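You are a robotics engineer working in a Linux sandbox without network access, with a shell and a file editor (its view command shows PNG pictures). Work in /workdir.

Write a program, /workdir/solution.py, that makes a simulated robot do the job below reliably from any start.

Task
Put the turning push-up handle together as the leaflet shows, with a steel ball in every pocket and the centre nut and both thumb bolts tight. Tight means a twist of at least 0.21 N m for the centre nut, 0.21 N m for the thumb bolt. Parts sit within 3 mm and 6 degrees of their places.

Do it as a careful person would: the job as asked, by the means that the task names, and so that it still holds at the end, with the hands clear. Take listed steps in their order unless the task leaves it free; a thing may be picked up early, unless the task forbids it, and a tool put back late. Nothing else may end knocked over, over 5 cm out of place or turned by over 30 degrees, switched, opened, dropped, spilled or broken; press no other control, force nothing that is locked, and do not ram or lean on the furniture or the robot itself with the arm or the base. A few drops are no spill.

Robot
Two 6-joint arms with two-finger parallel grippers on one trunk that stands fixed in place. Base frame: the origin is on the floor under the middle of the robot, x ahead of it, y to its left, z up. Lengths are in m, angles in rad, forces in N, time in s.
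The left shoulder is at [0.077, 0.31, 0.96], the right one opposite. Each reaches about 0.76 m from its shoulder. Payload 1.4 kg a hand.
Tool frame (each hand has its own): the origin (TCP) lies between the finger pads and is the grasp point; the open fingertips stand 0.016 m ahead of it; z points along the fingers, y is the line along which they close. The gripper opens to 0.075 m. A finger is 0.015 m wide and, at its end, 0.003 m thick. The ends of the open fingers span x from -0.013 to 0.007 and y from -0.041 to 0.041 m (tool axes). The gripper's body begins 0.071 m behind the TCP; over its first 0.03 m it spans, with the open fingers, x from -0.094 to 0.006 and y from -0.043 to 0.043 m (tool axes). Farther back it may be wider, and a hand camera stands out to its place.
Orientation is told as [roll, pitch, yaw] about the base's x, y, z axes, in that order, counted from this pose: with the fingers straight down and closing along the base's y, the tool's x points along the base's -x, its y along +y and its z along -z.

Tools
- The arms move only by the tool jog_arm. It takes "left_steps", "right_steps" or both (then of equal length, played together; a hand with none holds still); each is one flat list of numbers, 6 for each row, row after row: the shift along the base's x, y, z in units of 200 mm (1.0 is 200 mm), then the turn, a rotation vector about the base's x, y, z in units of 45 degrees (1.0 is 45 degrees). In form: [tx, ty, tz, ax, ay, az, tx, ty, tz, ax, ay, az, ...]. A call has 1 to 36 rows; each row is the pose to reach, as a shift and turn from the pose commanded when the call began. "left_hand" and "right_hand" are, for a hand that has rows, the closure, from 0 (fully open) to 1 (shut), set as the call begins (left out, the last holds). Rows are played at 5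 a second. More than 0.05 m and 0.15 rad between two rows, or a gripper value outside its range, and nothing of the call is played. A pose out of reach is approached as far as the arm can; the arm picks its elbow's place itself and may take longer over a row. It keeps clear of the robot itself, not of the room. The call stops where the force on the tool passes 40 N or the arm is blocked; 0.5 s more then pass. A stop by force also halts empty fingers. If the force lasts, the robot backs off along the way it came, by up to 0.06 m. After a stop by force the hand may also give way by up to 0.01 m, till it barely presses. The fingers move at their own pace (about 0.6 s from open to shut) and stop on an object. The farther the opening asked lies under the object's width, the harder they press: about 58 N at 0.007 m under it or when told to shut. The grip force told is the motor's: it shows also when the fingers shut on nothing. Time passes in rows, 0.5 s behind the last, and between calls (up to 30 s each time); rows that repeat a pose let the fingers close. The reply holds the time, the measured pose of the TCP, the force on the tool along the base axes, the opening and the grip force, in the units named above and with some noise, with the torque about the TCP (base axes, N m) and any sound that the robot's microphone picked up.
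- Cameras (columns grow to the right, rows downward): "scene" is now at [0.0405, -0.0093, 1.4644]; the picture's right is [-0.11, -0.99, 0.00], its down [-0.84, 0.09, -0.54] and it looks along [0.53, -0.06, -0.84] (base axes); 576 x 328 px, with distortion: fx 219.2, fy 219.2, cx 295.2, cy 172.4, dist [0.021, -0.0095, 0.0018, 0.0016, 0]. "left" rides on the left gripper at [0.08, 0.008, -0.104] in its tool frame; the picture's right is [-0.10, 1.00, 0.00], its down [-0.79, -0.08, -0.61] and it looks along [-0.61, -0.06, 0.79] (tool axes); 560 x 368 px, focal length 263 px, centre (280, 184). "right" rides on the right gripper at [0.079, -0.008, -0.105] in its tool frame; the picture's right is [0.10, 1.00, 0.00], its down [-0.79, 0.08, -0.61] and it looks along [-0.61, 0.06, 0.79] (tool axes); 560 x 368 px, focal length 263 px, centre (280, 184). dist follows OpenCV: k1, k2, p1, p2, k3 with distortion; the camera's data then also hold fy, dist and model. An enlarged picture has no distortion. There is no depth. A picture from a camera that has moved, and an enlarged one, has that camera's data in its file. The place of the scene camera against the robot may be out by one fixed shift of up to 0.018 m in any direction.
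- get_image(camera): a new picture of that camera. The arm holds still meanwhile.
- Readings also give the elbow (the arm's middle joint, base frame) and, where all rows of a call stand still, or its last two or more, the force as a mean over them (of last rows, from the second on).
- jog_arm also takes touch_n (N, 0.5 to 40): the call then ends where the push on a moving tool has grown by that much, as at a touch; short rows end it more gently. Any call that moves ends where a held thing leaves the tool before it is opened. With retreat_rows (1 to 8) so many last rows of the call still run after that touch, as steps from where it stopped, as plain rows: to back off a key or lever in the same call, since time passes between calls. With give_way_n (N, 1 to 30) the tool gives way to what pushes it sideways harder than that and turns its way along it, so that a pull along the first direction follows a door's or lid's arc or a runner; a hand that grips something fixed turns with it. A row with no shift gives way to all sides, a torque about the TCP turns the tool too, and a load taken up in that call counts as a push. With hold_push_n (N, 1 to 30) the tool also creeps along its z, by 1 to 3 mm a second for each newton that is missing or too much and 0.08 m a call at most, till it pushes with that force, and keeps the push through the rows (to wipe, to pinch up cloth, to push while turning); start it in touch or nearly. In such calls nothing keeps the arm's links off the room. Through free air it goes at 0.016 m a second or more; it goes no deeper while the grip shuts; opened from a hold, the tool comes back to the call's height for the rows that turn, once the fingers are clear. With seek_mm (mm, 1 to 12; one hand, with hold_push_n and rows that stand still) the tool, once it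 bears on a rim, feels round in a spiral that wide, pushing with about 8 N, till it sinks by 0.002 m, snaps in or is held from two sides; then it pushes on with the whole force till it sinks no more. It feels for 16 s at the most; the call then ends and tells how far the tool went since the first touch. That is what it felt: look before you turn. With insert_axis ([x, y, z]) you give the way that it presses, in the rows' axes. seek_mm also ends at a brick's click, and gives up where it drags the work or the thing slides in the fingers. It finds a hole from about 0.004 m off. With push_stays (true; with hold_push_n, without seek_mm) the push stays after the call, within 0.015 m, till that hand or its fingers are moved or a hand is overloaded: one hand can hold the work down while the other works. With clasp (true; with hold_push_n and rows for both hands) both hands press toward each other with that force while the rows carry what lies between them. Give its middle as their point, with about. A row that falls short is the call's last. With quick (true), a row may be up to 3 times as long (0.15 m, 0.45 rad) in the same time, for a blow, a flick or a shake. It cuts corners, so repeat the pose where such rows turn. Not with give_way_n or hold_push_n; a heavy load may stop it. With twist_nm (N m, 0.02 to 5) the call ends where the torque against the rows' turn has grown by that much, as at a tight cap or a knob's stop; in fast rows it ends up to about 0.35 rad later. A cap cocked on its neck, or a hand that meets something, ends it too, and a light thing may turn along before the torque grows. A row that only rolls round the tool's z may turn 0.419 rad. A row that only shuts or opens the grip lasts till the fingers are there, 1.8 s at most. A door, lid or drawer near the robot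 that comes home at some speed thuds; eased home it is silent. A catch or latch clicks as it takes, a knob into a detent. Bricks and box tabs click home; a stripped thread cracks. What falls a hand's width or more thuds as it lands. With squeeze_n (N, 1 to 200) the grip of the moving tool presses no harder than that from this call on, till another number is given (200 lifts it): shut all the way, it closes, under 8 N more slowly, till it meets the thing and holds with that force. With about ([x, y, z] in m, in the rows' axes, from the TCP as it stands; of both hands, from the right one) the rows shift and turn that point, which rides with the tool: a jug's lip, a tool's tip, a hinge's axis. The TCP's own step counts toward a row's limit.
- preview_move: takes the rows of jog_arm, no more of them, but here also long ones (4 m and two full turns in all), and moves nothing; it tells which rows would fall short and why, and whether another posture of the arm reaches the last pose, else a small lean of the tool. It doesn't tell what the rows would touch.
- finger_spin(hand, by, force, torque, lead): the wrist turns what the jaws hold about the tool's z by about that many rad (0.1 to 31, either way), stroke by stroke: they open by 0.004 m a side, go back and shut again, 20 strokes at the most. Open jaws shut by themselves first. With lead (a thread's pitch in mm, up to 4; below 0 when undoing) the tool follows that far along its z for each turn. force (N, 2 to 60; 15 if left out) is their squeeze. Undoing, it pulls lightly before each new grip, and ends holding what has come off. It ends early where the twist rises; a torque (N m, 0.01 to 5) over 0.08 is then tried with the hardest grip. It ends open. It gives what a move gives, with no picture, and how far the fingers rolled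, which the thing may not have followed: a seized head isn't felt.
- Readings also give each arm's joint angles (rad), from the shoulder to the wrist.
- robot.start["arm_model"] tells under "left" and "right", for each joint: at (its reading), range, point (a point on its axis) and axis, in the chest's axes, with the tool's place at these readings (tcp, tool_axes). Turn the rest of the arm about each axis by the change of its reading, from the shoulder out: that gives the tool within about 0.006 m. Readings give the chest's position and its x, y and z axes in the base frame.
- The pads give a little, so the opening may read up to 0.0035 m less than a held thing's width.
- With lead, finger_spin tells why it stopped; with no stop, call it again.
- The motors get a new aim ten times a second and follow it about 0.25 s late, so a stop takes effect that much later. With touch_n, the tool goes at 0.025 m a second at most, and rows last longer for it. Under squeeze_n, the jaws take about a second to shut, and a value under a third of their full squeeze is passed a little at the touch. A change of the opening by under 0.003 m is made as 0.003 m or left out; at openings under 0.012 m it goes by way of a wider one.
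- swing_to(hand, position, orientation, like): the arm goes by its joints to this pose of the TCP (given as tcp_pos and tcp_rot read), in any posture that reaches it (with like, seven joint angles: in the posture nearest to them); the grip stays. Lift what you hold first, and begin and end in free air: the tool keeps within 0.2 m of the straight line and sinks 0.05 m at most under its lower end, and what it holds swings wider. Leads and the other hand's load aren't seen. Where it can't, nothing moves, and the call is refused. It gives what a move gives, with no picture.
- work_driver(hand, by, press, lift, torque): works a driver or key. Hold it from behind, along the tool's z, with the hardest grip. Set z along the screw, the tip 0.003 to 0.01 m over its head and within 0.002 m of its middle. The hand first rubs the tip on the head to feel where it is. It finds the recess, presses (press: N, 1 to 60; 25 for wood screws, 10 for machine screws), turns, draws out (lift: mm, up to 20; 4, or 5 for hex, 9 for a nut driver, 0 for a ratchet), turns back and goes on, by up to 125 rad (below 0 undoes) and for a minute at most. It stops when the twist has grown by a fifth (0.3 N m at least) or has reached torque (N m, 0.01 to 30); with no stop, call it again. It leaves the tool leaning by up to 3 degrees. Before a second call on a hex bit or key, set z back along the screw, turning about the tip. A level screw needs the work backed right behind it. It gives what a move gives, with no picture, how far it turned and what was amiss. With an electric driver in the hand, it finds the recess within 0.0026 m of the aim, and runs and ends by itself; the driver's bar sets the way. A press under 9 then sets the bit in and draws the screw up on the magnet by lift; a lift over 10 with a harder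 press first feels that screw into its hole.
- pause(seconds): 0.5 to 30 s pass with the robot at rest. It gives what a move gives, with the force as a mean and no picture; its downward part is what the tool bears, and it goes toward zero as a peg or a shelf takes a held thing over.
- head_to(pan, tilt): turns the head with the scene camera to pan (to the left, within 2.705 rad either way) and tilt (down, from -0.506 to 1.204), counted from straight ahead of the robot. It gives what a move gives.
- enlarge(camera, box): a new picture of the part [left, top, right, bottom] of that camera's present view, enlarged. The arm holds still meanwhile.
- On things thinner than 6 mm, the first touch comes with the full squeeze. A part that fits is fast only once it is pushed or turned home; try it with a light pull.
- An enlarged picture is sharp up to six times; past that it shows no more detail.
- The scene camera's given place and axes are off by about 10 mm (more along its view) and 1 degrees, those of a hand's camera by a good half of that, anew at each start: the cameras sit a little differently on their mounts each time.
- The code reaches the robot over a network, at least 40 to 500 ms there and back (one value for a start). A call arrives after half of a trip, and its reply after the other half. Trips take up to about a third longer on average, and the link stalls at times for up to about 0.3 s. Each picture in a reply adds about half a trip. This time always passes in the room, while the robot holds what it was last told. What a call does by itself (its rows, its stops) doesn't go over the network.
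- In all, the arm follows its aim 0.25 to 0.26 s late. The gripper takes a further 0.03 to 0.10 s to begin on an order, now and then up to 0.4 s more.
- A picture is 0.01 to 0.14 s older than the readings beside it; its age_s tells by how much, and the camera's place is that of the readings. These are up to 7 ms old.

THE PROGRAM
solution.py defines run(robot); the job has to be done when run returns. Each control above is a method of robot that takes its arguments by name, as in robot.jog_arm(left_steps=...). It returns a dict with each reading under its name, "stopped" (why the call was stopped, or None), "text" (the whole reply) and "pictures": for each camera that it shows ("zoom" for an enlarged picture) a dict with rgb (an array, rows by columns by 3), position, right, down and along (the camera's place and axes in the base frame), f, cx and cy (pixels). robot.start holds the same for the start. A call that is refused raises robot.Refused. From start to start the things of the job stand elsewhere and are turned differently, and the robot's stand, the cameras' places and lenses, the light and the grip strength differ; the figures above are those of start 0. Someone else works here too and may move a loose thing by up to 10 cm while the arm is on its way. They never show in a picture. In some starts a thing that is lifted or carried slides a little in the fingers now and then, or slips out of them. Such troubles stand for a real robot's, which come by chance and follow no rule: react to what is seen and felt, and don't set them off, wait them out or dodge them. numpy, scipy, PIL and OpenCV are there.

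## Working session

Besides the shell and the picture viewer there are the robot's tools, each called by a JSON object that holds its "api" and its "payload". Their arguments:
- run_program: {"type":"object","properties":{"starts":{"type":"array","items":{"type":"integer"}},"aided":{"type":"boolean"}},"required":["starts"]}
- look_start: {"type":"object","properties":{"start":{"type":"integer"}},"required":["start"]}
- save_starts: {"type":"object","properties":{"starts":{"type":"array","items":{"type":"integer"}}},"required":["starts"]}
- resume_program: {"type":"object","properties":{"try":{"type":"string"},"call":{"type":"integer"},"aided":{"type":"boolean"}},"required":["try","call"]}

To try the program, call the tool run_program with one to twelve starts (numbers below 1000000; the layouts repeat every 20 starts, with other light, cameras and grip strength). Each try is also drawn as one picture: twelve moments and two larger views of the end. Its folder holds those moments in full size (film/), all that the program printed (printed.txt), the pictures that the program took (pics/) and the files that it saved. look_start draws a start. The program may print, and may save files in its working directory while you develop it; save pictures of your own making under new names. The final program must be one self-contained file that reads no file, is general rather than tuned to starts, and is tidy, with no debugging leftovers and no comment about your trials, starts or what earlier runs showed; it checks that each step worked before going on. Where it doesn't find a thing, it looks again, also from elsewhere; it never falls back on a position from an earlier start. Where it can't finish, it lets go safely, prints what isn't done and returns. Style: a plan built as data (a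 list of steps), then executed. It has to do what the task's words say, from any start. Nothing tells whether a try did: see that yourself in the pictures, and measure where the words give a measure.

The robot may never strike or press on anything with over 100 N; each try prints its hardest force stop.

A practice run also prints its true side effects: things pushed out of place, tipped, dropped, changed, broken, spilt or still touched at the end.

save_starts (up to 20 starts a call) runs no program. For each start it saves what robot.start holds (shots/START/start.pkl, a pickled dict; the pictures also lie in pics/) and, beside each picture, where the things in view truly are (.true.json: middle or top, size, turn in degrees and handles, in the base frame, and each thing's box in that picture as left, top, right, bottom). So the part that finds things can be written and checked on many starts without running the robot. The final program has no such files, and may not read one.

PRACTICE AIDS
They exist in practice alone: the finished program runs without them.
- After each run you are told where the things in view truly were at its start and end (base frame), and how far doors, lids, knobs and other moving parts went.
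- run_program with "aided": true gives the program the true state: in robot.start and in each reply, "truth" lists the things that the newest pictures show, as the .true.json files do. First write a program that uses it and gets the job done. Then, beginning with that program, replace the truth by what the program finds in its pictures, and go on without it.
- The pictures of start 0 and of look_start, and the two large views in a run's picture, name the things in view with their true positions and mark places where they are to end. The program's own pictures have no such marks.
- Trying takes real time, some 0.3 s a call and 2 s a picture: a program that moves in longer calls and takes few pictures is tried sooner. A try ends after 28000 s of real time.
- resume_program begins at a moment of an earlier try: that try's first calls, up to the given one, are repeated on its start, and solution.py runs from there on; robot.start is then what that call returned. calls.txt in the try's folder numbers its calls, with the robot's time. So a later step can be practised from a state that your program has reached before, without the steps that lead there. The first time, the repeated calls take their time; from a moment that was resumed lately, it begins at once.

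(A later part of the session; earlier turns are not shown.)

```bash
cd /workdir && ls && ls snap | tail -8 && cat solution.py | head -30 && cat dev/mk.sh && wc -l src/*.py
```

```text
dev
pics
runs
shots
snap
solution.py
src
start0
31143203
31151848
31161344
31181143
31210943
before_ctx9
final1
solution_058.py
SRC='/workdir/snap/31210943'
exec(open('/workdir/dev/rig.py').read())

def run(robot): dev_run(robot,upto=99)
#!/bin/bash
# usage: mk.sh 'resume,upto args'  -> snapshot of src + solution stub
n=$(date +%d%H%M%S); cp -r /workdir/src /workdir/snap/$n
cat > /workdir/solution.py <<F
SRC='/workdir/snap/$n'
exec(open('/workdir/dev/rig.py').read())
$2
def run(robot): dev_run(robot,$1)
F
   166 src/a_geometry.py
   138 src/b_shapes.py
   190 src/c_parts.py
   171 src/d_fit.py
   189 src/e_arm.py
   114 src/f_room.py
   127 src/g_calibrate.py
   219 src/h_grasp.py
    64 src/i_feel.py
   295 src/j_survey.py
   395 src/k_bench.py
   109 src/k_turn.py
   383 src/l_steps.py
    67 src/m_plan.py
  2627 total
```

```bash
cd /workdir && diff -r snap/final1 src | head -200
```

```text
diff -r snap/final1/e_arm.py src/e_arm.py
4c4
< CAMERA = np.array([0.0792, 0.0077, -0.1048])    # the left hand's, in its tool frame
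---
> CAMERA = np.array([0.0792, 0.0077, -0.1048])    # about the left hand's, in its tool frame
24c24
<         first, self.bias = View(robot.start["pictures"][hand]), np.zeros(3)
---
>         self.bias, self.pairs = np.zeros(3), []     # the bias of the TCP's reading, and what is known of it
26,28c26
<         self.bias = first.told[:3, 3] - apply(self.read, CAMERA * (1, SIDE[hand], 1))   # of the TCP's reading
<         self.note(robot.start)
<         self.aim = self.read
---
>         first, self.aim, self.errors = View(robot.start["pictures"][hand]), self.read, np.zeros(18)
30c28
<         self.assume(np.zeros(18))
---
>         self.reconcile(first)
34c32,33
<         self.read = pose(R @ DOWN, self.bias + reply[f"{self.hand}_tcp_pos"])
---
>         self.reading = pose(R @ DOWN, reply[f"{self.hand}_tcp_pos"])
>         self.read = shifted(self.reading, self.bias)
38a38,48
>     def reconcile(self, view):
>         """Tells the bias of the TCP's reading from the camera's place on the hand, by pictures from several postures."""
>         usual = CAMERA * (1, SIDE[self.hand], 1)
>         self.pairs.append(np.c_[np.eye(3), self.reading[:3, :3], view.told[:3, 3] - apply(self.reading, usual)])
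>         A, misses = np.hsplit(np.vstack(self.pairs), [6])
>         x = np.linalg.solve(A.T @ A + 0.015 * np.eye(6), A.T @ misses).ravel()
>         self.aim = shifted(self.aim, x[:3] - self.bias)
>         self.bias, self.told_mount[:3, 3] = x[:3], usual + x[3:]
>         self.read = view.told @ inv(self.told_mount)
>         self.assume(self.errors)
> 
174,176c184,185
<         view.read = view.told @ inv(self.told_mount)
<         self.bias = self.bias + 0.08 * np.clip((view.read - self.read)[:3, 3], -0.0004, 0.0004)
<         self.read = view.read
---
>         before, self.read = self.read, view.told @ inv(self.told_mount)
>         self.bias = self.bias + 0.08 * np.clip((self.read - before)[:3, 3], -0.0004, 0.0004)
diff -r snap/final1/g_calibrate.py src/g_calibrate.py
19,20c19,21
<         self.sightings.append((inverse(self.arm.hand, view.read, True), inv(view.camera) @ found.pose,
<                                root(found.weight, belief(0.0007, 0.15 * DEG)), thing))
---
>         weight = root(found.weight, belief(0.0007, 0.15 * DEG))
>         self.sightings.append((view.told, inv(view.camera) @ found.pose, weight, thing))
>         self.arm.reconcile(view)
25a27
>         postures = [inverse(arm.hand, sighting[0] @ inv(arm.told_mount), True) for sighting in self.sightings]
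35c37
<             for q, seen, weight, thing in self.sightings:
---
>             for q, (_, seen, weight, thing) in zip(postures, self.sightings):
109c111
<             note("  errors", mm(arm.errors))  # DEV
---
>             note("  errors", mm(arm.errors), "b", mm(arm.bias), "m", mm(arm.told_mount[:3, 3] - CAMERA * (1, SIDE[arm.hand], 1)))  # DEV
```

```bash
cd /workdir && cat src/e_arm.py src/g_calibrate.py
```

```text
# ---------------------------------------------------------------- one arm

ROW_SHIFT, ROW_TURN = 0.2, np.pi / 4
CAMERA = np.array([0.0792, 0.0077, -0.1048])    # about the left hand's, in its tool frame
SETTLE = 4      # rows that stand still, for the soft joints to catch up
JOINT_STIFFNESS = np.array([80.0, 80.0, 80.0, 10.0, 10.0, 10.0])
ERROR_SPREADS = np.r_[np.array([0.5, 0.7, 0.7, 1.8, 2.0, 2.0]) * DEG, [0.006] * 3, 0.5 * DEG, 0.7 * DEG, 0.01 * DEG,
                      [0.007] * 3, [0.5 * DEG] * 3]


def spaced(A, B, step=0.03, turn=0.12):
    """Poses along the straight way from A to B, without A."""
    x = offset(A, B)
    count = int(max(1, np.ceil(norm(x[:3]) / step), np.ceil(norm(x[3:]) / turn)))
    return [moved(A, x * (k + 1) / count) for k in range(count)]


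class Arm:
    """Moves one hand and takes its pictures, all in true poses, with the arm's errors allowed for."""

    def __init__(self, robot, hand):
        self.robot, self.hand = robot, hand
        self.load, self.grip, self.way, self.origin = None, None, None, None
        self.bias, self.pairs = np.zeros(3), []     # the bias of the TCP's reading, and what is known of it
        self.note(robot.start)
        first, self.aim, self.errors = View(robot.start["pictures"][hand]), self.read, np.zeros(18)
        self.told_mount, self.f, self.frame = inv(self.read) @ first.told, first.f, first.size
        self.reconcile(first)

    def note(self, reply):
        R = Rotation.from_euler("xyz", reply[f"{self.hand}_tcp_rot"]).as_matrix()
        self.reading = pose(R @ DOWN, reply[f"{self.hand}_tcp_pos"])
        self.read = shifted(self.reading, self.bias)
        self.gap = reply[f"{self.hand}_finger_gap"]
        self.force = np.array(reply[f"{self.hand}_ft_force"])
        self.torque = np.array(reply[f"{self.hand}_ft_torque"])

    def reconcile(self, view):
        """Tells the bias of the TCP's reading from the camera's place on the hand, by pictures from several postures."""
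        usual = CAMERA * (1, SIDE[self.hand], 1)
        self.pairs.append(np.c_[np.eye(3), self.reading[:3, :3], view.told[:3, 3] - apply(self.reading, usual)])
        A, misses = np.hsplit(np.vstack(self.pairs), [6])
        x = np.linalg.solve(A.T @ A + 0.015 * np.eye(6), A.T @ misses).ravel()
        self.aim = shifted(self.aim, x[:3] - self.bias)
        self.bias, self.told_mount[:3, 3] = x[:3], usual + x[3:]
        self.read = view.told @ inv(self.told_mount)
        self.assume(self.errors)

    def assume(self, errors):
        """Takes these errors as true: joint zeros, then shift and turn of the shoulder and of the camera."""
        self.errors = errors
        self.stand = shifted(turned(np.eye(4), errors[9:12], shoulder(self.hand)), errors[6:9])
        self.mount = moved(self.told_mount, errors[12:])

    def nudge(self, shift):
        """Takes the arm to stand elsewhere by this much, till the errors are assumed again."""
        self.stand = shifted(self.stand, shift)

    def at(self, q):
        """The tool's true pose at the joint readings q."""
        return self.stand @ forward(self.hand, q + self.errors[:6])

    def joints(self, T, stretch=False):
        """The joint readings at which the tool truly has the pose (or poses) T."""
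        return inverse(self.hand, inv(self.stand) @ T, stretch) - self.errors[:6]

    def true(self, read):
        return self.at(inverse(self.hand, read, True))

    @property
    def tool(self):
        return self.true(self.read)

    @property
    def goal(self):
        return self.true(self.aim)

    @property
    def held(self):
        return self.tool @ self.grip

    def play(self, joints, **options):
        """Runs through rows of joint readings; tells whether a twist that was watched for ended them."""
        if not np.isfinite(joints).all():
            raise Trouble(f"a move is out of the {self.hand} arm's reach")
        joints = np.clip(joints, JOINT_LOW + 0.005, JOINT_HIGH - 0.005)
        return self.play_poses([forward(self.hand, q) for q in joints], **options)

    def play_poses(self, poses, **options):
        poses = [T for A, B in zip([self.aim] + poses, poses) for T in spaced(A, B, 0.048, 0.145)]
        end = poses[-1]
        while poses:
            count = sum(1 for _ in itertools.takewhile(lambda T: norm(offset(self.aim, T)[3:]) < 2.8, poses[:36]))
            rows, poses = poses[:count], poses[count:]
            steps = [offset(self.aim, T) / np.repeat((ROW_SHIFT, ROW_TURN), 3) for T in rows]
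            reply = self.robot.jog_arm(**{f"{self.hand}_steps": np.ravel(steps).round(6).tolist()}, **options)
            self.note(reply)
            short = "out of reach" in reply["text"]
            if short or reply["stopped"]: note("   !", reply["stopped"], brief(reply["text"]))  # DEV
            if "is now the measured one" in reply["text"]:
                self.aim = self.read
            elif reply["stopped"] or short:
                way = [T for A, B in zip([self.aim] + rows, rows) for T in [A] + spaced(A, B, 0.0005, 0.005)]
                self.aim = min(way, key=lambda T: norm(offset(T, self.read) * (1, 1, 1, 0.1, 0.1, 0.1)))
            else:
                self.aim = rows[-1]
            if reply["stopped"] and "twist_nm" in options:
                return True
            if reply["stopped"] or short and norm(offset(self.aim, end)[:3]) > 0.015:
                raise Trouble(f"the {self.hand} arm didn't get through a move ({reply['stopped'] or 'out of reach'})")
        return False

    def follow(self, poses, **options):
        return self.play(self.joints(np.array(poses), True), **options)

    def line(self, T, step=0.02, **options):
        return self.follow(spaced(self.goal, T, step) + [T] * SETTLE, **options)

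    def sweep(self, waypoints, step=0.035):
        """Moves by the joints through the waypoints, easing in and out."""
        points, rows = [inverse(self.hand, self.aim, True)] + list(waypoints), []
            way = [forward(self.hand, q) for q in np.linspace(a, b, 13)]
            pace = np.max([(norm(x[:3]) / step, norm(x[3:]) / 0.125) for x in map(offset, way, way[1:])])
            count = max(1, int(np.ceil(12 * pace)))
            shares = np.cumsum(np.r_[0.4, np.ones(count), 0.4])
            rows += [a + (b - a) * share / shares[-1] for share in shares]
        return self.play(rows + rows[-1:] * SETTLE)

    def open_to(self, gap, rows=1, **options):
        self.play_poses([self.aim] * rows, **{f"{self.hand}_hand": float(np.clip(1 - gap / FULL_GAP, 0, 1))}, **options)

    def glide(self, T, step=0.0012, **options):
        """Moves slowly by what the tool lacks of the pose T, which takes up the lag of the joints."""
        poses = spaced(self.goal, moved(self.goal, offset(self.tool, T)), step, 0.03)
        return self.follow(poses + poses[-1:], **options)

    def come_to(self, T, back=EZ, stops=(0.008, 0.003, 0.0), tolerance=0.001):
        """Comes to a pose from behind it without ever backing up, which the joints' friction would spoil."""
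        for distance in stops:
            if (self.tool - T)[:3, 3] @ back > distance + 0.001:
                self.glide(shifted(T, distance * back))
        for _ in range(3):
            miss = (self.tool - T)[:3, 3]
            along = miss @ back
            if along < tolerance and norm(miss - along * back) < tolerance:
                break
            self.glide(shifted(T, min(along, 0) * back))

    def lag(self):
        """How far the joints trail what they were told."""
        return inverse(self.hand, self.aim, True) - inverse(self.hand, self.read, True)

    def bearing(self, T, force, point, twist=0.0):
        """Joint aims with which the tool, held up at the pose T, presses with a force at a point."""
        q = self.joints(T, True)
        rates = np.array([offset(self.at(q), self.at(q + 1e-5 * e)) for e in np.eye(6)]) / 1e-5
        return q + rates @ np.r_[force, np.cross(point - T[:3, 3], force) + twist * EZ] / JOINT_STIFFNESS

    def press(self, T, force, point, rows=4):
        self.play([self.bearing(T, -force * EZ, point)] * rows)

    def relax(self):
        """Takes the push off, where the tool is."""
        if self.aim[2, 3] < self.read[2, 3] + 0.002:
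            self.play_poses(spaced(self.aim, shifted(self.read, 0.002 * EZ), 0.02) + [shifted(self.read, 0.002 * EZ)])

    def back_off(self, distance, back=EZ):
        """Draws the tool back by a distance, or as far as it can go."""
        poses = spaced(self.goal, shifted(self.goal, distance * back), 0.012)
        reached = np.cumprod(slack(self.joints(np.array(poses))) > 0.01).sum()
        if reached:
            self.follow(poses[:reached] + [poses[reached - 1]] * SETTLE)

    def view(self, points, margin):
        """An enlarged picture that shows the points and a margin round them."""
        Q = apply(inv(self.tool @ self.mount), np.reshape(points, (-1, 3)))
        uv, border = self.f * Q[:, :2] / Q[:, 2:] + self.frame / 2, self.f * margin / Q[:, 2].mean()
        low, high = np.clip([uv.min(0) - border, uv.max(0) + border], 0, self.frame)
        size = self.frame * np.clip(((high - low) / self.frame).max(), 1 / 6, 1)
        corner = np.clip((low + high - size) / 2, 0, self.frame - size)
        reply = self.robot.enlarge(camera=self.hand, box=np.r_[corner, corner + size].round(2).tolist())
        view = View(reply["pictures"]["zoom"])
        before, self.read = self.read, view.told @ inv(self.told_mount)
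        self.bias = self.bias + 0.08 * np.clip((self.read - before)[:3, 3], -0.0004, 0.0004)
        view.camera, view.screens = self.tool @ self.mount, [(finger_shape(self.gap)[1], self.tool)]
        if self.load:
            view.screens.append((self.load.kind.shape, self.held))
        return view
# ---------------------------------------------------------------- calibration

WIDE = (12, 9, 6, 4, 3, 2, 1.5, 1, 1)


def root(weight, floor):
    """Square root of an information matrix, after a floor is put under its spreads."""
    spread = np.linalg.inv(weight + belief(0.05, 0.5)) + np.linalg.inv(floor)
    return np.linalg.cholesky(np.linalg.inv(spread)).T


class Calibration:
    """Finds an arm's errors from the sight of its own fingers and of things that rest on the table."""

    def __init__(self, arm):
        self.arm, self.sightings, self.fingers = arm, [], None

    def add(self, view, found, thing):
        weight = root(found.weight, belief(0.0007, 0.15 * DEG))
        self.sightings.append((view.told, inv(view.camera) @ found.pose, weight, thing))
        self.arm.reconcile(view)

    def solve(self, fixed=()):
        """Fits the errors, with the places of the things seen; a sighting that doesn't agree counts little."""
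        arm = self.arm
        things = list(dict.fromkeys(sighting[3] for sighting in self.sightings))
        postures = [inverse(arm.hand, sighting[0] @ inv(arm.told_mount), True) for sighting in self.sightings]
        firmness = np.concatenate([[1 / (0.0003 if thing in fixed else 0.02)] * 2 + [2.0] for thing in things])

        def place(x, thing):
            dx, dy, turn = x[18:].reshape(-1, 3)[things.index(thing)]
            return moved(thing.pose, np.array([dx, dy, 0, 0, 0, turn]))

        def misses(x):
            arm.assume(x[:18])
            out = [x[:18] / ERROR_SPREADS, x[18:] * firmness]
            for q, (_, seen, weight, thing) in zip(postures, self.sightings):
                miss = weight @ offset(place(x, thing), arm.at(q) @ arm.mount @ seen)
                out.append(miss / (1 + miss @ miss / 25) ** 0.25)
            if self.fingers:
                seen, weight = self.fingers
                out.append(weight @ offset(np.eye(4), arm.mount @ seen))
            return np.concatenate(out)

        result = least_squares(misses, np.r_[arm.errors, np.zeros(len(firmness))], x_scale=0.01, max_nfev=12)
        arm.assume(result.x[:18])
        for thing, T in [(thing, place(result.x, thing)) for thing in things]:
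            thing.pose = T
        note("  rms", np.sqrt(np.mean(result.fun ** 2)).round(2)) if len(self.sightings) >= 7 else 0  # DEV

    def see_fingers(self):
        """Finds where the camera sits, from the fingers at two openings."""
        arm, views, shapes = self.arm, [], []
        for gap in (0.04, FULL_GAP):
            arm.open_to(gap, 4)
            view = arm.view(apply(arm.tool, (0, 0, 0.005)), 0.042)
            view.camera, view.screens = arm.mount, []
            views.append(view)
            shapes.append(finger_shape(arm.gap)[0])
        prior, fits = belief(0.008, 0.25 * DEG), []
        for depth in (-0.012, -0.006, 0, 0.006, 0.012):
            T = pose(p=depth * arm.mount[:3, 2])
            for view, shape in zip(views, shapes):
                start = slide(view, shape, T, 0.018, rise=1.0)[0]
                fits.append(fit(views, shapes, start, prior, np.eye(4), spreads=WIDE[2:]))
        best = max(fits, key=lambda found: found.quality)
        note("  fingers", round(best.quality, 2))  # DEV
        if best.quality > 0.55:
            self.fingers = inv(arm.mount) @ best.pose, root(best.weight, belief(0.0002, 0.3 * DEG))


def search(view, thing, reach, prior, screens=(), turns=(0.0,), rise=0.25):
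    """The best fit of a thing that may be up to `reach` from where it is believed to be."""
    shape, starts = thing.kind.shape, []
    for turn in turns:
        starts.append(slide(view, shape, thing.pose @ pose(rz(turn)), reach, screens, rise))
    starts = [T for T, _ in sorted(starts, key=lambda start: -start[1])[:2]]
    fits = [fit([view], shape, T, prior, screens=screens, spreads=spreads) for T in starts for spreads in (WIDE, WIDE[3:])]
    return max(fits, key=lambda found: found.quality)


def calibrate(room, arm, base, fixed, count=7):
    """Looks at the base from postures that differ as much as can be."""
    arm.assume(np.zeros(18))
    arm.open_to(FULL_GAP)
    calibration, visited = Calibration(arm), []
    for attempt in range(2 * count):
        tools = room.vantages(arm, base.middle, 0.11 if attempt < 2 else 0.085, 0.04 if attempt < 2 else 0.025)
        if not len(tools):
            tools = room.vantages(arm, base.middle, 0.15)
        q = arm.joints(tools)
        if visited:
            apart = np.min([np.linalg.norm((q - seen) * (2, 1, 1, 1, 1.5, 0.8), axis=1) for seen in visited], 0)
            choice = np.argmax(np.minimum(apart, 1.4) - 0.1 * abs(q - visited[-1]).max(1))
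        else:
            choice = np.argmin(abs(q[:, 3:]).sum(1))
        visited.append(q[choice])
        room.travel(arm, tools[choice])
        known = len(calibration.sightings)
        view = arm.view(base.middle, (0.13, 0.1, 0.085)[min(known, 2)])
        reach = (0.045, 0.03, 0.015)[min(known, 2)]
        found = sighting(view, base, reach, room.screens(base))
        note("  cal", arm.hand, attempt, round(found.quality, 2), mm(offset(base.pose, found.pose)))  # DEV
        if found.quality > base.kind.clear:
            calibration.add(view, found, base)
            calibration.solve([base] if fixed else [])
        if not calibration.fingers and len(calibration.sightings) >= 3:
            calibration.see_fingers()
        if len(calibration.sightings) >= count and calibration.fingers:
            calibration.solve([base] if fixed else [])
            note("  errors", mm(arm.errors), "b", mm(arm.bias), "m", mm(arm.told_mount[:3, 3] - CAMERA * (1, SIDE[arm.hand], 1)))  # DEV
            return
    raise Trouble(f"the {arm.hand} arm could not be calibrated on the base")


def sighting(view, thing, reach, screens):
    """Fits all six degrees of a large thing's pose, for a camera that may be some degrees out."""
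    prior = belief(0.02, 0.1)
    best = search(view, thing, reach, prior, screens, (0.0, -0.08, 0.08), rise=1.0)
    chance = np.random.default_rng(0)
    for _ in range(8):
        if best.quality > 0.75:
            break
        start = moved(best.pose, chance.normal(0, (0.002, 0.002, 0.005, 0.04, 0.04, 0.05)))
        best = max(best, fit([view], thing.kind.shape, start, prior, screens=screens, spreads=WIDE),
                   key=lambda found: found.quality)
    return best
```

```bash
cd /workdir && bash dev/mk.sh 'upto=99' && cat solution.py
```

```text
SRC='/workdir/snap/01000452'
exec(open('/workdir/dev/rig.py').read())

def run(robot): dev_run(robot,upto=99)
```

{"api": "run_program", "payload": {"starts": [208,200,209,218,301,304,306,313], "aided": true}}

```text
start 208: the program ran to its end; ended at 3021 s after 1369 calls; force stops 1, the hardest at 40 N; side effects: none; picture: runs/060_start208/film.png
truly, at the start (base frame, m): handle base middle [0.53, 0.125, 0.767], turned -90.0 degrees; steel ball middle [0.571, 0.405, 0.748], turned -169.0 degrees; steel ball middle [0.42, 0.083, 0.748], turned -82.0 degrees; steel ball middle [0.385, 0.246, 0.748], turned 41.0 degrees; steel ball middle [0.521, 0.423, 0.748], turned -170.0 degrees; steel ball middle [0.477, 0.542, 0.748], turned -57.0 degrees; bronze bush middle [0.394, 0.164, 0.753], turned 142.0 degrees; turning disc middle [0.408, -0.085, 0.753], turned -76.0 degrees; grip bar middle [0.691, -0.225, 0.756], turned -125.0 degrees; upright middle [0.362, 0.441, 0.77], turned 114.0 degrees; upright middle [0.445, 0.418, 0.77], turned 177.0 degrees; centre nut middle [0.464, 0.474, 0.748], turned 172.0 degrees; thumb bolt middle [0.529, -0.165, 0.749], turned 139.0 degrees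; thumb bolt middle [0.712, -0.019, 0.749], turned -126.0 degrees; yellow plug middle [0.405, -0.461, 0.747], turned 1.0 degrees; green plug middle [0.477, -0.491, 0.747], turned 1.0 degrees
truly, at the end (base frame, m): handle base middle [0.527, 0.129, 0.767], turned -93.0 degrees; steel ball middle [0.57, 0.099, 0.76], turned 135.0 degrees; steel ball middle [0.574, 0.151, 0.76], turned 6.0 degrees; steel ball middle [0.532, 0.18, 0.76], turned -78.0 degrees; steel ball middle [0.485, 0.158, 0.76], turned 93.0 degrees; steel ball middle [0.523, 0.077, 0.76], turned 50.0 degrees; bronze bush middle [0.527, 0.129, 0.765], turned 38.0 degrees; turning disc middle [0.526, 0.13, 0.781], turned 15.0 degrees; grip bar middle [0.526, 0.13, 0.848], turned 14.0 degrees; upright middle [0.58, 0.143, 0.815], turned 81.0 degrees; upright middle [0.473, 0.116, 0.815], turned 56.0 degrees; centre nut middle [0.527, 0.129, 0.786], turned -34.0 degrees; thumb bolt middle [0.58, 0.144, 0.826], turned 47.0 degrees; thumb bolt middle [0.473, 0.116, 0.826], turned 105.0 degrees; yellow plug middle [0.405, -0.461, 0.747], turned 1.0 degrees; green plug middle [0.477, -0.491, 0.747], turned 1.0 degrees
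["bring far parts nearer: the left arm didn't get through a move (stoppe", 'bring far parts nearer: the fingers missed the bolt', "put the bar on the uprights: the bar isn't where it was seen", 'DONE @call 1369 t=3896']

start 200: the program ran to its end; ended at 3341 s after 1485 calls; force stops 0; side effects: none; picture: runs/060_start200/film.png
truly, at the start (base frame, m): handle base middle [0.496, -0.056, 0.767], turned -178.0 degrees; steel ball middle [0.523, 0.119, 0.748], turned -114.0 degrees; steel ball middle [0.511, 0.298, 0.748], turned -3.0 degrees; steel ball middle [0.358, 0.175, 0.748], turned 97.0 degrees; steel ball middle [0.592, 0.349, 0.748], turned -9.0 degrees; steel ball middle [0.573, 0.126, 0.748], turned -56.0 degrees; steel ball middle [0.381, -0.101, 0.748], turned -12.0 degrees; bronze bush middle [0.564, 0.273, 0.753], turned -140.0 degrees; turning disc middle [0.393, -0.304, 0.753], turned -101.0 degrees; grip bar middle [0.69, -0.342, 0.756], turned 179.0 degrees; upright middle [0.359, 0.226, 0.77], turned -38.0 degrees; upright middle [0.372, 0.315, 0.77], turned -49.0 degrees; centre nut middle [0.546, 0.215, 0.748], turned 9.0 degrees; thumb bolt middle [0.535, -0.245, 0.749], turned -174.0 degrees; thumb bolt middle [0.703, -0.183, 0.749], turned 167.0 degrees; pencil middle [0.42, 0.7, 0.964], turned -100.0 degrees
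truly, at the end (base frame, m): handle base middle [0.495, -0.056, 0.767], turned 178.0 degrees; steel ball middle [0.443, -0.053, 0.76], turned -29.0 degrees; steel ball middle [0.467, -0.099, 0.76], turned -98.0 degrees; bronze bush middle [0.495, -0.056, 0.765], turned 168.0 degrees; turning disc middle [0.495, -0.057, 0.781], turned -170.0 degrees; grip bar middle [0.495, -0.056, 0.848], turned -170.0 degrees; upright middle [0.549, -0.047, 0.815], turned -79.0 degrees; upright middle [0.44, -0.067, 0.815], turned 106.0 degrees; centre nut middle [0.495, -0.056, 0.786], turned -67.0 degrees; thumb bolt middle [0.44, -0.066, 0.826], turned 81.0 degrees; thumb bolt middle [0.549, -0.048, 0.826], turned -38.0 degrees; pencil middle [0.42, 0.7, 0.964], turned -100.0 degrees; yellow plug middle [0.405, -0.611, 0.747], turned 1.0 degrees; green plug middle [0.477, -0.641, 0.747], turned 1.0 degrees
['DONE @call 1485 t=4602']

start 209: the program ran to its end; ended at 2843 s after 1396 calls; force stops 0; side effects: none; picture: runs/060_start209/film.png
truly, at the start (base frame, m): handle base middle [0.478, -0.099, 0.767], turned -91.0 degrees; steel ball middle [0.47, 0.297, 0.748], turned -81.0 degrees; steel ball middle [0.35, -0.087, 0.748], turned -66.0 degrees; steel ball middle [0.297, -0.065, 0.748], turned 166.0 degrees; steel ball middle [0.487, 0.136, 0.748], turned 86.0 degrees; steel ball middle [0.393, 0.027, 0.748], turned -136.0 degrees; steel ball middle [0.513, 0.246, 0.748], turned 63.0 degrees; bronze bush middle [0.387, 0.222, 0.753], turned -146.0 degrees; turning disc middle [0.409, -0.32, 0.753], turned 20.0 degrees; grip bar middle [0.57, -0.275, 0.762], turned -90.0 degrees; upright middle [0.473, 0.216, 0.77], turned 80.0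 degrees; upright middle [0.306, 0.213, 0.77], turned 104.0 degrees; centre nut middle [0.49, 0.08, 0.748], turned 134.0 degrees; thumb bolt middle [0.665, -0.224, 0.749], turned 164.0 degrees; thumb bolt middle [0.662, -0.422, 0.749], turned -56.0 degrees; leaflet middle [0.654, 0.065, 0.882], turned -90.0 degrees
truly, at the end (base frame, m): handle base middle [0.469, -0.096, 0.767], turned -97.0 degrees; steel ball middle [0.421, -0.115, 0.76], turned -164.0 degrees; steel ball middle [0.477, -0.045, 0.76], turned -176.0 degrees; steel ball middle [0.518, -0.077, 0.76], turned 21.0 degrees; steel ball middle [0.461, -0.148, 0.76], turned 60.0 degrees; steel ball middle [0.429, -0.064, 0.76], turned -96.0 degrees; bronze bush middle [0.47, -0.097, 0.765], turned 153.0 degrees; turning disc middle [0.469, -0.097, 0.781], turned 8.0 degrees; grip bar middle [0.47, -0.097, 0.848], turned -171.0 degrees; upright middle [0.415, -0.105, 0.815], turned 28.0 degrees; upright middle [0.524, -0.089, 0.815], turned 54.0 degrees; centre nut middle [0.469, -0.096, 0.786], turned 116.0 degrees; thumb bolt middle [0.415, -0.105, 0.826], turned -90.0 degrees; thumb bolt middle [0.524, -0.089, 0.826], turned 95.0 degrees; yellow plug middle [0.355, -0.661, 0.747], turned 1.0 degrees; top accessory chest drawer middle [0.415, 0.77, 0.863], slid to 0.0 (shut 0.0, open 0.375)
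truly, parts that move: top accessory chest drawer slides from 0 (shut) to 375 (open) mm: 0 at the start, 0 to 0 on the way, 0 at the end
["put the bush on the stud: the bush isn't where it was seen", 'DONE @call 1396 t=3527']

start 218: the program ran to its end; ended at 2702 s after 1252 calls; force stops 0; side effects: none; picture: runs/060_start218/film.png
truly, at the start (base frame, m): handle base middle [0.519, 0.073, 0.767], turned -91.0 degrees; steel ball middle [0.39, 0.155, 0.748], turned 160.0 degrees; steel ball middle [0.399, 0.101, 0.748], turned -171.0 degrees; steel ball middle [0.558, 0.495, 0.748], turned 78.0 degrees; steel ball middle [0.426, 0.42, 0.748], turned -99.0 degrees; bronze bush middle [0.531, 0.262, 0.753], turned -94.0 degrees; turning disc middle [0.433, -0.127, 0.753], turned 78.0 degrees; grip bar middle [0.644, -0.286, 0.756], turned 84.0 degrees; upright middle [0.577, 0.344, 0.77], turned 153.0 degrees; upright middle [0.515, 0.403, 0.77], turned 95.0 degrees; centre nut middle [0.416, 0.364, 0.748], turned 143.0 degrees; thumb bolt middle [0.718, -0.175, 0.749], turned -102.0 degrees; thumb bolt middle [0.662, -0.102, 0.751], turned 120.0 degrees; yellow plug middle [0.405, -0.511, 0.747], turned 1.0 degrees; green plug middle [0.477, -0.541, 0.747], turned 1.0 degrees; pencil middle [0.42, 0.8, 0.964], turned -100.0 degrees
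truly, at the end (base frame, m): handle base middle [0.518, 0.086, 0.767], turned -101.0 degrees; steel ball middle [0.479, 0.122, 0.76], turned 78.0 degrees; steel ball middle [0.567, 0.102, 0.76], turned 178.0 degrees; steel ball middle [0.506, 0.036, 0.76], turned 19.0 degrees; steel ball middle [0.529, 0.137, 0.76], turned 96.0 degrees; turning disc middle [0.518, 0.087, 0.781], turned 135.0 degrees; grip bar middle [0.518, 0.087, 0.848], turned 135.0 degrees; upright middle [0.557, 0.048, 0.815], turned 94.0 degrees; upright middle [0.479, 0.125, 0.815], turned 10.0 degrees; centre nut middle [0.518, 0.086, 0.786], turned 60.0 degrees; thumb bolt middle [0.479, 0.126, 0.826], turned 172.0 degrees; thumb bolt middle [0.557, 0.049, 0.826], turned 127.0 degrees; yellow plug middle [0.405, -0.511, 0.747], turned 1.0 degrees; green plug middle [0.477, -0.541, 0.747], turned 1.0 degrees; pencil middle [0.42, 0.8, 0.964], turned -100.0 degrees
['DONE @call 1252 t=3478']

start 301: the program ran to its end; ended at 3901 s after 1788 calls; force stops 0; side effects: none; picture: runs/060_start301/film.png
truly, at the start (base frame, m): handle base middle [0.473, 0.017, 0.767], turned -85.0 degrees; steel ball middle [0.305, 0.221, 0.748], turned -96.0 degrees; steel ball middle [0.416, 0.362, 0.748], turned -96.0 degrees; steel ball middle [0.324, -0.125, 0.748], turned -92.0 degrees; steel ball middle [0.285, 0.082, 0.748], turned -141.0 degrees; steel ball middle [0.469, 0.196, 0.748], turned -98.0 degrees; steel ball middle [0.308, -0.002, 0.748], turned -70.0 degrees; bronze bush middle [0.506, 0.313, 0.753], turned -170.0 degrees; turning disc middle [0.606, -0.437, 0.753], turned 5.0 degrees; grip bar middle [0.651, -0.186, 0.756], turned -104.0 degrees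; upright middle [0.515, 0.17, 0.77], turned -40.0 degrees; upright middle [0.346, 0.136, 0.77], turned 135.0 degrees; centre nut middle [0.369, 0.366, 0.748], turned -40.0 degrees; thumb bolt middle [0.464, -0.237, 0.749], turned -33.0 degrees; thumb bolt middle [0.41, -0.312, 0.749], turned -93.0 degrees; leaflet middle [0.659, 0.158, 0.882], turned -90.0 degrees
truly, at the end (base frame, m): handle base middle [0.47, 0.023, 0.767], turned -92.0 degrees; steel ball middle [0.426, 0.052, 0.76], turned -118.0 degrees; steel ball middle [0.516, 0.047, 0.76], turned 111.0 degrees; steel ball middle [0.467, -0.029, 0.76], turned 146.0 degrees; steel ball middle [0.473, 0.075, 0.76], turned -75.0 degrees; steel ball middle [0.424, 0.0, 0.76], turned -117.0 degrees; steel ball middle [0.513, -0.005, 0.76], turned -88.0 degrees; turning disc middle [0.47, 0.023, 0.781], turned 14.0 degrees; grip bar middle [0.47, 0.022, 0.848], turned -166.0 degrees; upright middle [0.416, 0.01, 0.815], turned -86.0 degrees; upright middle [0.523, 0.036, 0.815], turned 119.0 degrees; centre nut middle [0.47, 0.023, 0.786], turned 143.0 degrees; thumb bolt middle [0.523, 0.036, 0.826], turned -133.0 degrees; thumb bolt middle [0.417, 0.01, 0.826], turned 95.0 degrees; yellow plug middle [0.355, -0.561, 0.747], turned 1.0 degrees; green plug middle [0.427, -0.591, 0.747], turned 1.0 degrees
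["put the bush on the stud: the bush isn't where it was seen", "put the bar on the uprights: the bar doesn't go onto the uprights", 'DONE @call 1788 t=5699']

start 304: the program ran to its end; ended at 2698 s after 1264 calls; force stops 0; side effects: none; picture: runs/060_start304/film.png
truly, at the start (base frame, m): handle base middle [0.458, 0.072, 0.767], turned -89.0 degrees; steel ball middle [0.3, 0.223, 0.748], turned 115.0 degrees; steel ball middle [0.467, 0.223, 0.748], turned 162.0 degrees; steel ball middle [0.4, 0.445, 0.748], turned 85.0 degrees; steel ball middle [0.535, 0.186, 0.748], turned -158.0 degrees; steel ball middle [0.383, 0.478, 0.748], turned -5.0 degrees; steel ball middle [0.368, 0.405, 0.748], turned 80.0 degrees; bronze bush middle [0.331, 0.032, 0.753], turned 89.0 degrees; turning disc middle [0.379, -0.15, 0.753], turned -167.0 degrees; grip bar middle [0.625, -0.036, 0.756], turned 179.0 degrees; upright middle [0.521, 0.382, 0.77], turned 96.0 degrees; upright middle [0.309, 0.152, 0.77], turned 103.0 degrees; centre nut middle [0.419, 0.376, 0.748], turned -76.0 degrees; thumb bolt middle [0.509, -0.111, 0.749], turned -68.0 degrees; thumb bolt middle [0.499, -0.229, 0.749], turned -146.0 degrees; yellow plug middle [0.355, -0.511, 0.747], turned 1.0 degrees
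truly, at the end (base frame, m): handle base middle [0.458, 0.075, 0.767], turned -92.0 degrees; steel ball middle [0.505, 0.098, 0.76], turned 178.0 degrees; steel ball middle [0.411, 0.052, 0.76], turned 137.0 degrees; steel ball middle [0.415, 0.104, 0.76], turned 17.0 degrees; steel ball middle [0.501, 0.046, 0.76], turned 11.0 degrees; steel ball middle [0.455, 0.023, 0.76], turned 26.0 degrees; steel ball middle [0.462, 0.127, 0.76], turned 35.0 degrees; bronze bush middle [0.459, 0.075, 0.765], turned 148.0 degrees; turning disc middle [0.459, 0.075, 0.781], turned 159.0 degrees; grip bar middle [0.458, 0.075, 0.848], turned -21.0 degrees; upright middle [0.407, 0.095, 0.815], turned -19.0 degrees; upright middle [0.51, 0.056, 0.815], turned 178.0 degrees; centre nut middle [0.458, 0.075, 0.786], turned -62.0 degrees; thumb bolt middle [0.407, 0.094, 0.826], turned -166.0 degrees; thumb bolt middle [0.51, 0.055, 0.826], turned -178.0 degrees; yellow plug middle [0.355, -0.511, 0.747], turned 1.0 degrees
['DONE @call 1264 t=3407']

start 306: the program ran to its end; ended at 2444 s after 1354 calls; force stops 0; side effects: none; picture: runs/060_start306/film.png
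truly, at the start (base frame, m): handle base middle [0.495, -0.081, 0.767], turned -95.0 degrees; steel ball middle [0.35, -0.048, 0.748], turned -103.0 degrees; steel ball middle [0.555, 0.044, 0.748], turned -72.0 degrees; steel ball middle [0.422, -0.235, 0.748], turned -154.0 degrees; steel ball middle [0.509, 0.217, 0.748], turned -172.0 degrees; steel ball middle [0.468, -0.195, 0.748], turned 164.0 degrees; steel ball middle [0.555, 0.097, 0.748], turned 20.0 degrees; bronze bush middle [0.356, 0.08, 0.753], turned 154.0 degrees; turning disc middle [0.424, -0.45, 0.753], turned 61.0 degrees; grip bar middle [0.69, -0.385, 0.756], turned 31.0 degrees; upright middle [0.508, 0.068, 0.77], turned -164.0 degrees; upright middle [0.43, 0.302, 0.77], turned -71.0 degrees; centre nut middle [0.563, 0.182, 0.748], turned -37.0 degrees; thumb bolt middle [0.529, -0.252, 0.749], turned -53.0 degrees; pencil middle [0.42, 0.65, 0.964], turned -100.0 degrees; top accessory chest drawer middle [0.465, 0.77, 0.863], slid to 0.0 (shut 0.0, open 0.375)
truly, at the end (base frame, m): handle base middle [0.48, -0.028, 0.767], turned -101.0 degrees; steel ball middle [0.468, -0.078, 0.76], turned -125.0 degrees; steel ball middle [0.518, -0.063, 0.76], turned -2.0 degrees; bronze bush middle [0.479, -0.028, 0.765], turned -25.0 degrees; turning disc middle [0.479, -0.028, 0.781], turned 11.0 degrees; grip bar middle [0.478, -0.027, 0.848], turned 11.0 degrees; upright middle [0.533, -0.017, 0.815], turned 170.0 degrees; upright middle [0.425, -0.039, 0.815], turned -145.0 degrees; centre nut middle [0.48, -0.028, 0.786], turned -56.0 degrees; thumb bolt middle [0.425, -0.039, 0.826], turned 106.0 degrees; thumb bolt middle [0.533, -0.017, 0.826], turned -152.0 degrees; pencil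 middle [0.42, 0.65, 0.964], turned -100.0 degrees; yellow plug middle [0.405, -0.661, 0.747], turned 1.0 degrees; top accessory chest drawer middle [0.465, 0.77, 0.863], slid to 0.0 (shut 0.0, open 0.375)
truly, parts that move: top accessory chest drawer slides from 0 (shut) to 375 (open) mm: 0 at the start, 0 to 0 on the way, 0 at the end
['calibrate the arms: the base was moved meanwhile', 'DONE @call 1354 t=3262']

start 313: the program ran to its end; ended at 2735 s after 1409 calls; force stops 0; side effects: none; picture: runs/060_start313/film.png
truly, at the start (base frame, m): handle base middle [0.474, 0.041, 0.767], turned 19.0 degrees; steel ball middle [0.468, 0.314, 0.748], turned -121.0 degrees; steel ball middle [0.46, 0.371, 0.748], turned 77.0 degrees; steel ball middle [0.506, 0.236, 0.748], turned -15.0 degrees; steel ball middle [0.562, 0.219, 0.748], turned -160.0 degrees; steel ball middle [0.333, -0.016, 0.748], turned -69.0 degrees; bronze bush middle [0.54, 0.33, 0.753], turned 102.0 degrees; turning disc middle [0.472, -0.199, 0.753], turned -104.0 degrees; grip bar middle [0.686, -0.277, 0.756], turned -115.0 degrees; upright middle [0.381, 0.362, 0.77], turned -134.0 degrees; upright middle [0.548, 0.286, 0.77], turned -138.0 degrees; centre nut middle [0.454, 0.443, 0.748], turned -41.0 degrees; thumb bolt middle [0.649, -0.14, 0.756], turned -67.0 degrees; thumb bolt middle [0.437, -0.357, 0.749], turned -113.0 degrees; yellow plug middle [0.405, -0.561, 0.747], turned 1.0 degrees; pencil middle [0.42, 0.75, 0.964], turned -100.0 degrees
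truly, at the end (base frame, m): handle base middle [0.412, 0.043, 0.767], turned 14.0 degrees; steel ball middle [0.428, 0.093, 0.76], turned 19.0 degrees; bronze bush middle [0.413, 0.043, 0.765], turned -21.0 degrees; turning disc middle [0.412, 0.043, 0.781], turned -50.0 degrees; grip bar middle [0.411, 0.043, 0.848], turned -49.0 degrees; upright middle [0.376, 0.085, 0.815], turned 151.0 degrees; upright middle [0.448, 0.001, 0.815], turned -179.0 degrees; centre nut middle [0.412, 0.043, 0.786], turned -55.0 degrees; thumb bolt middle [0.448, 0.001, 0.826], turned -133.0 degrees; thumb bolt middle [0.377, 0.085, 0.826], turned -68.0 degrees; yellow plug middle [0.405, -0.561, 0.747], turned 1.0 degrees; pencil middle [0.42, 0.75, 0.964], turned -100.0 degrees; green plug middle [0.477, -0.591, 0.747], turned 1.0 degrees
['calibrate the arms: the base was moved meanwhile', "put the bush on the stud: the bush can't be taken so as to fit it", 'DONE @call 1409 t=3414']
```

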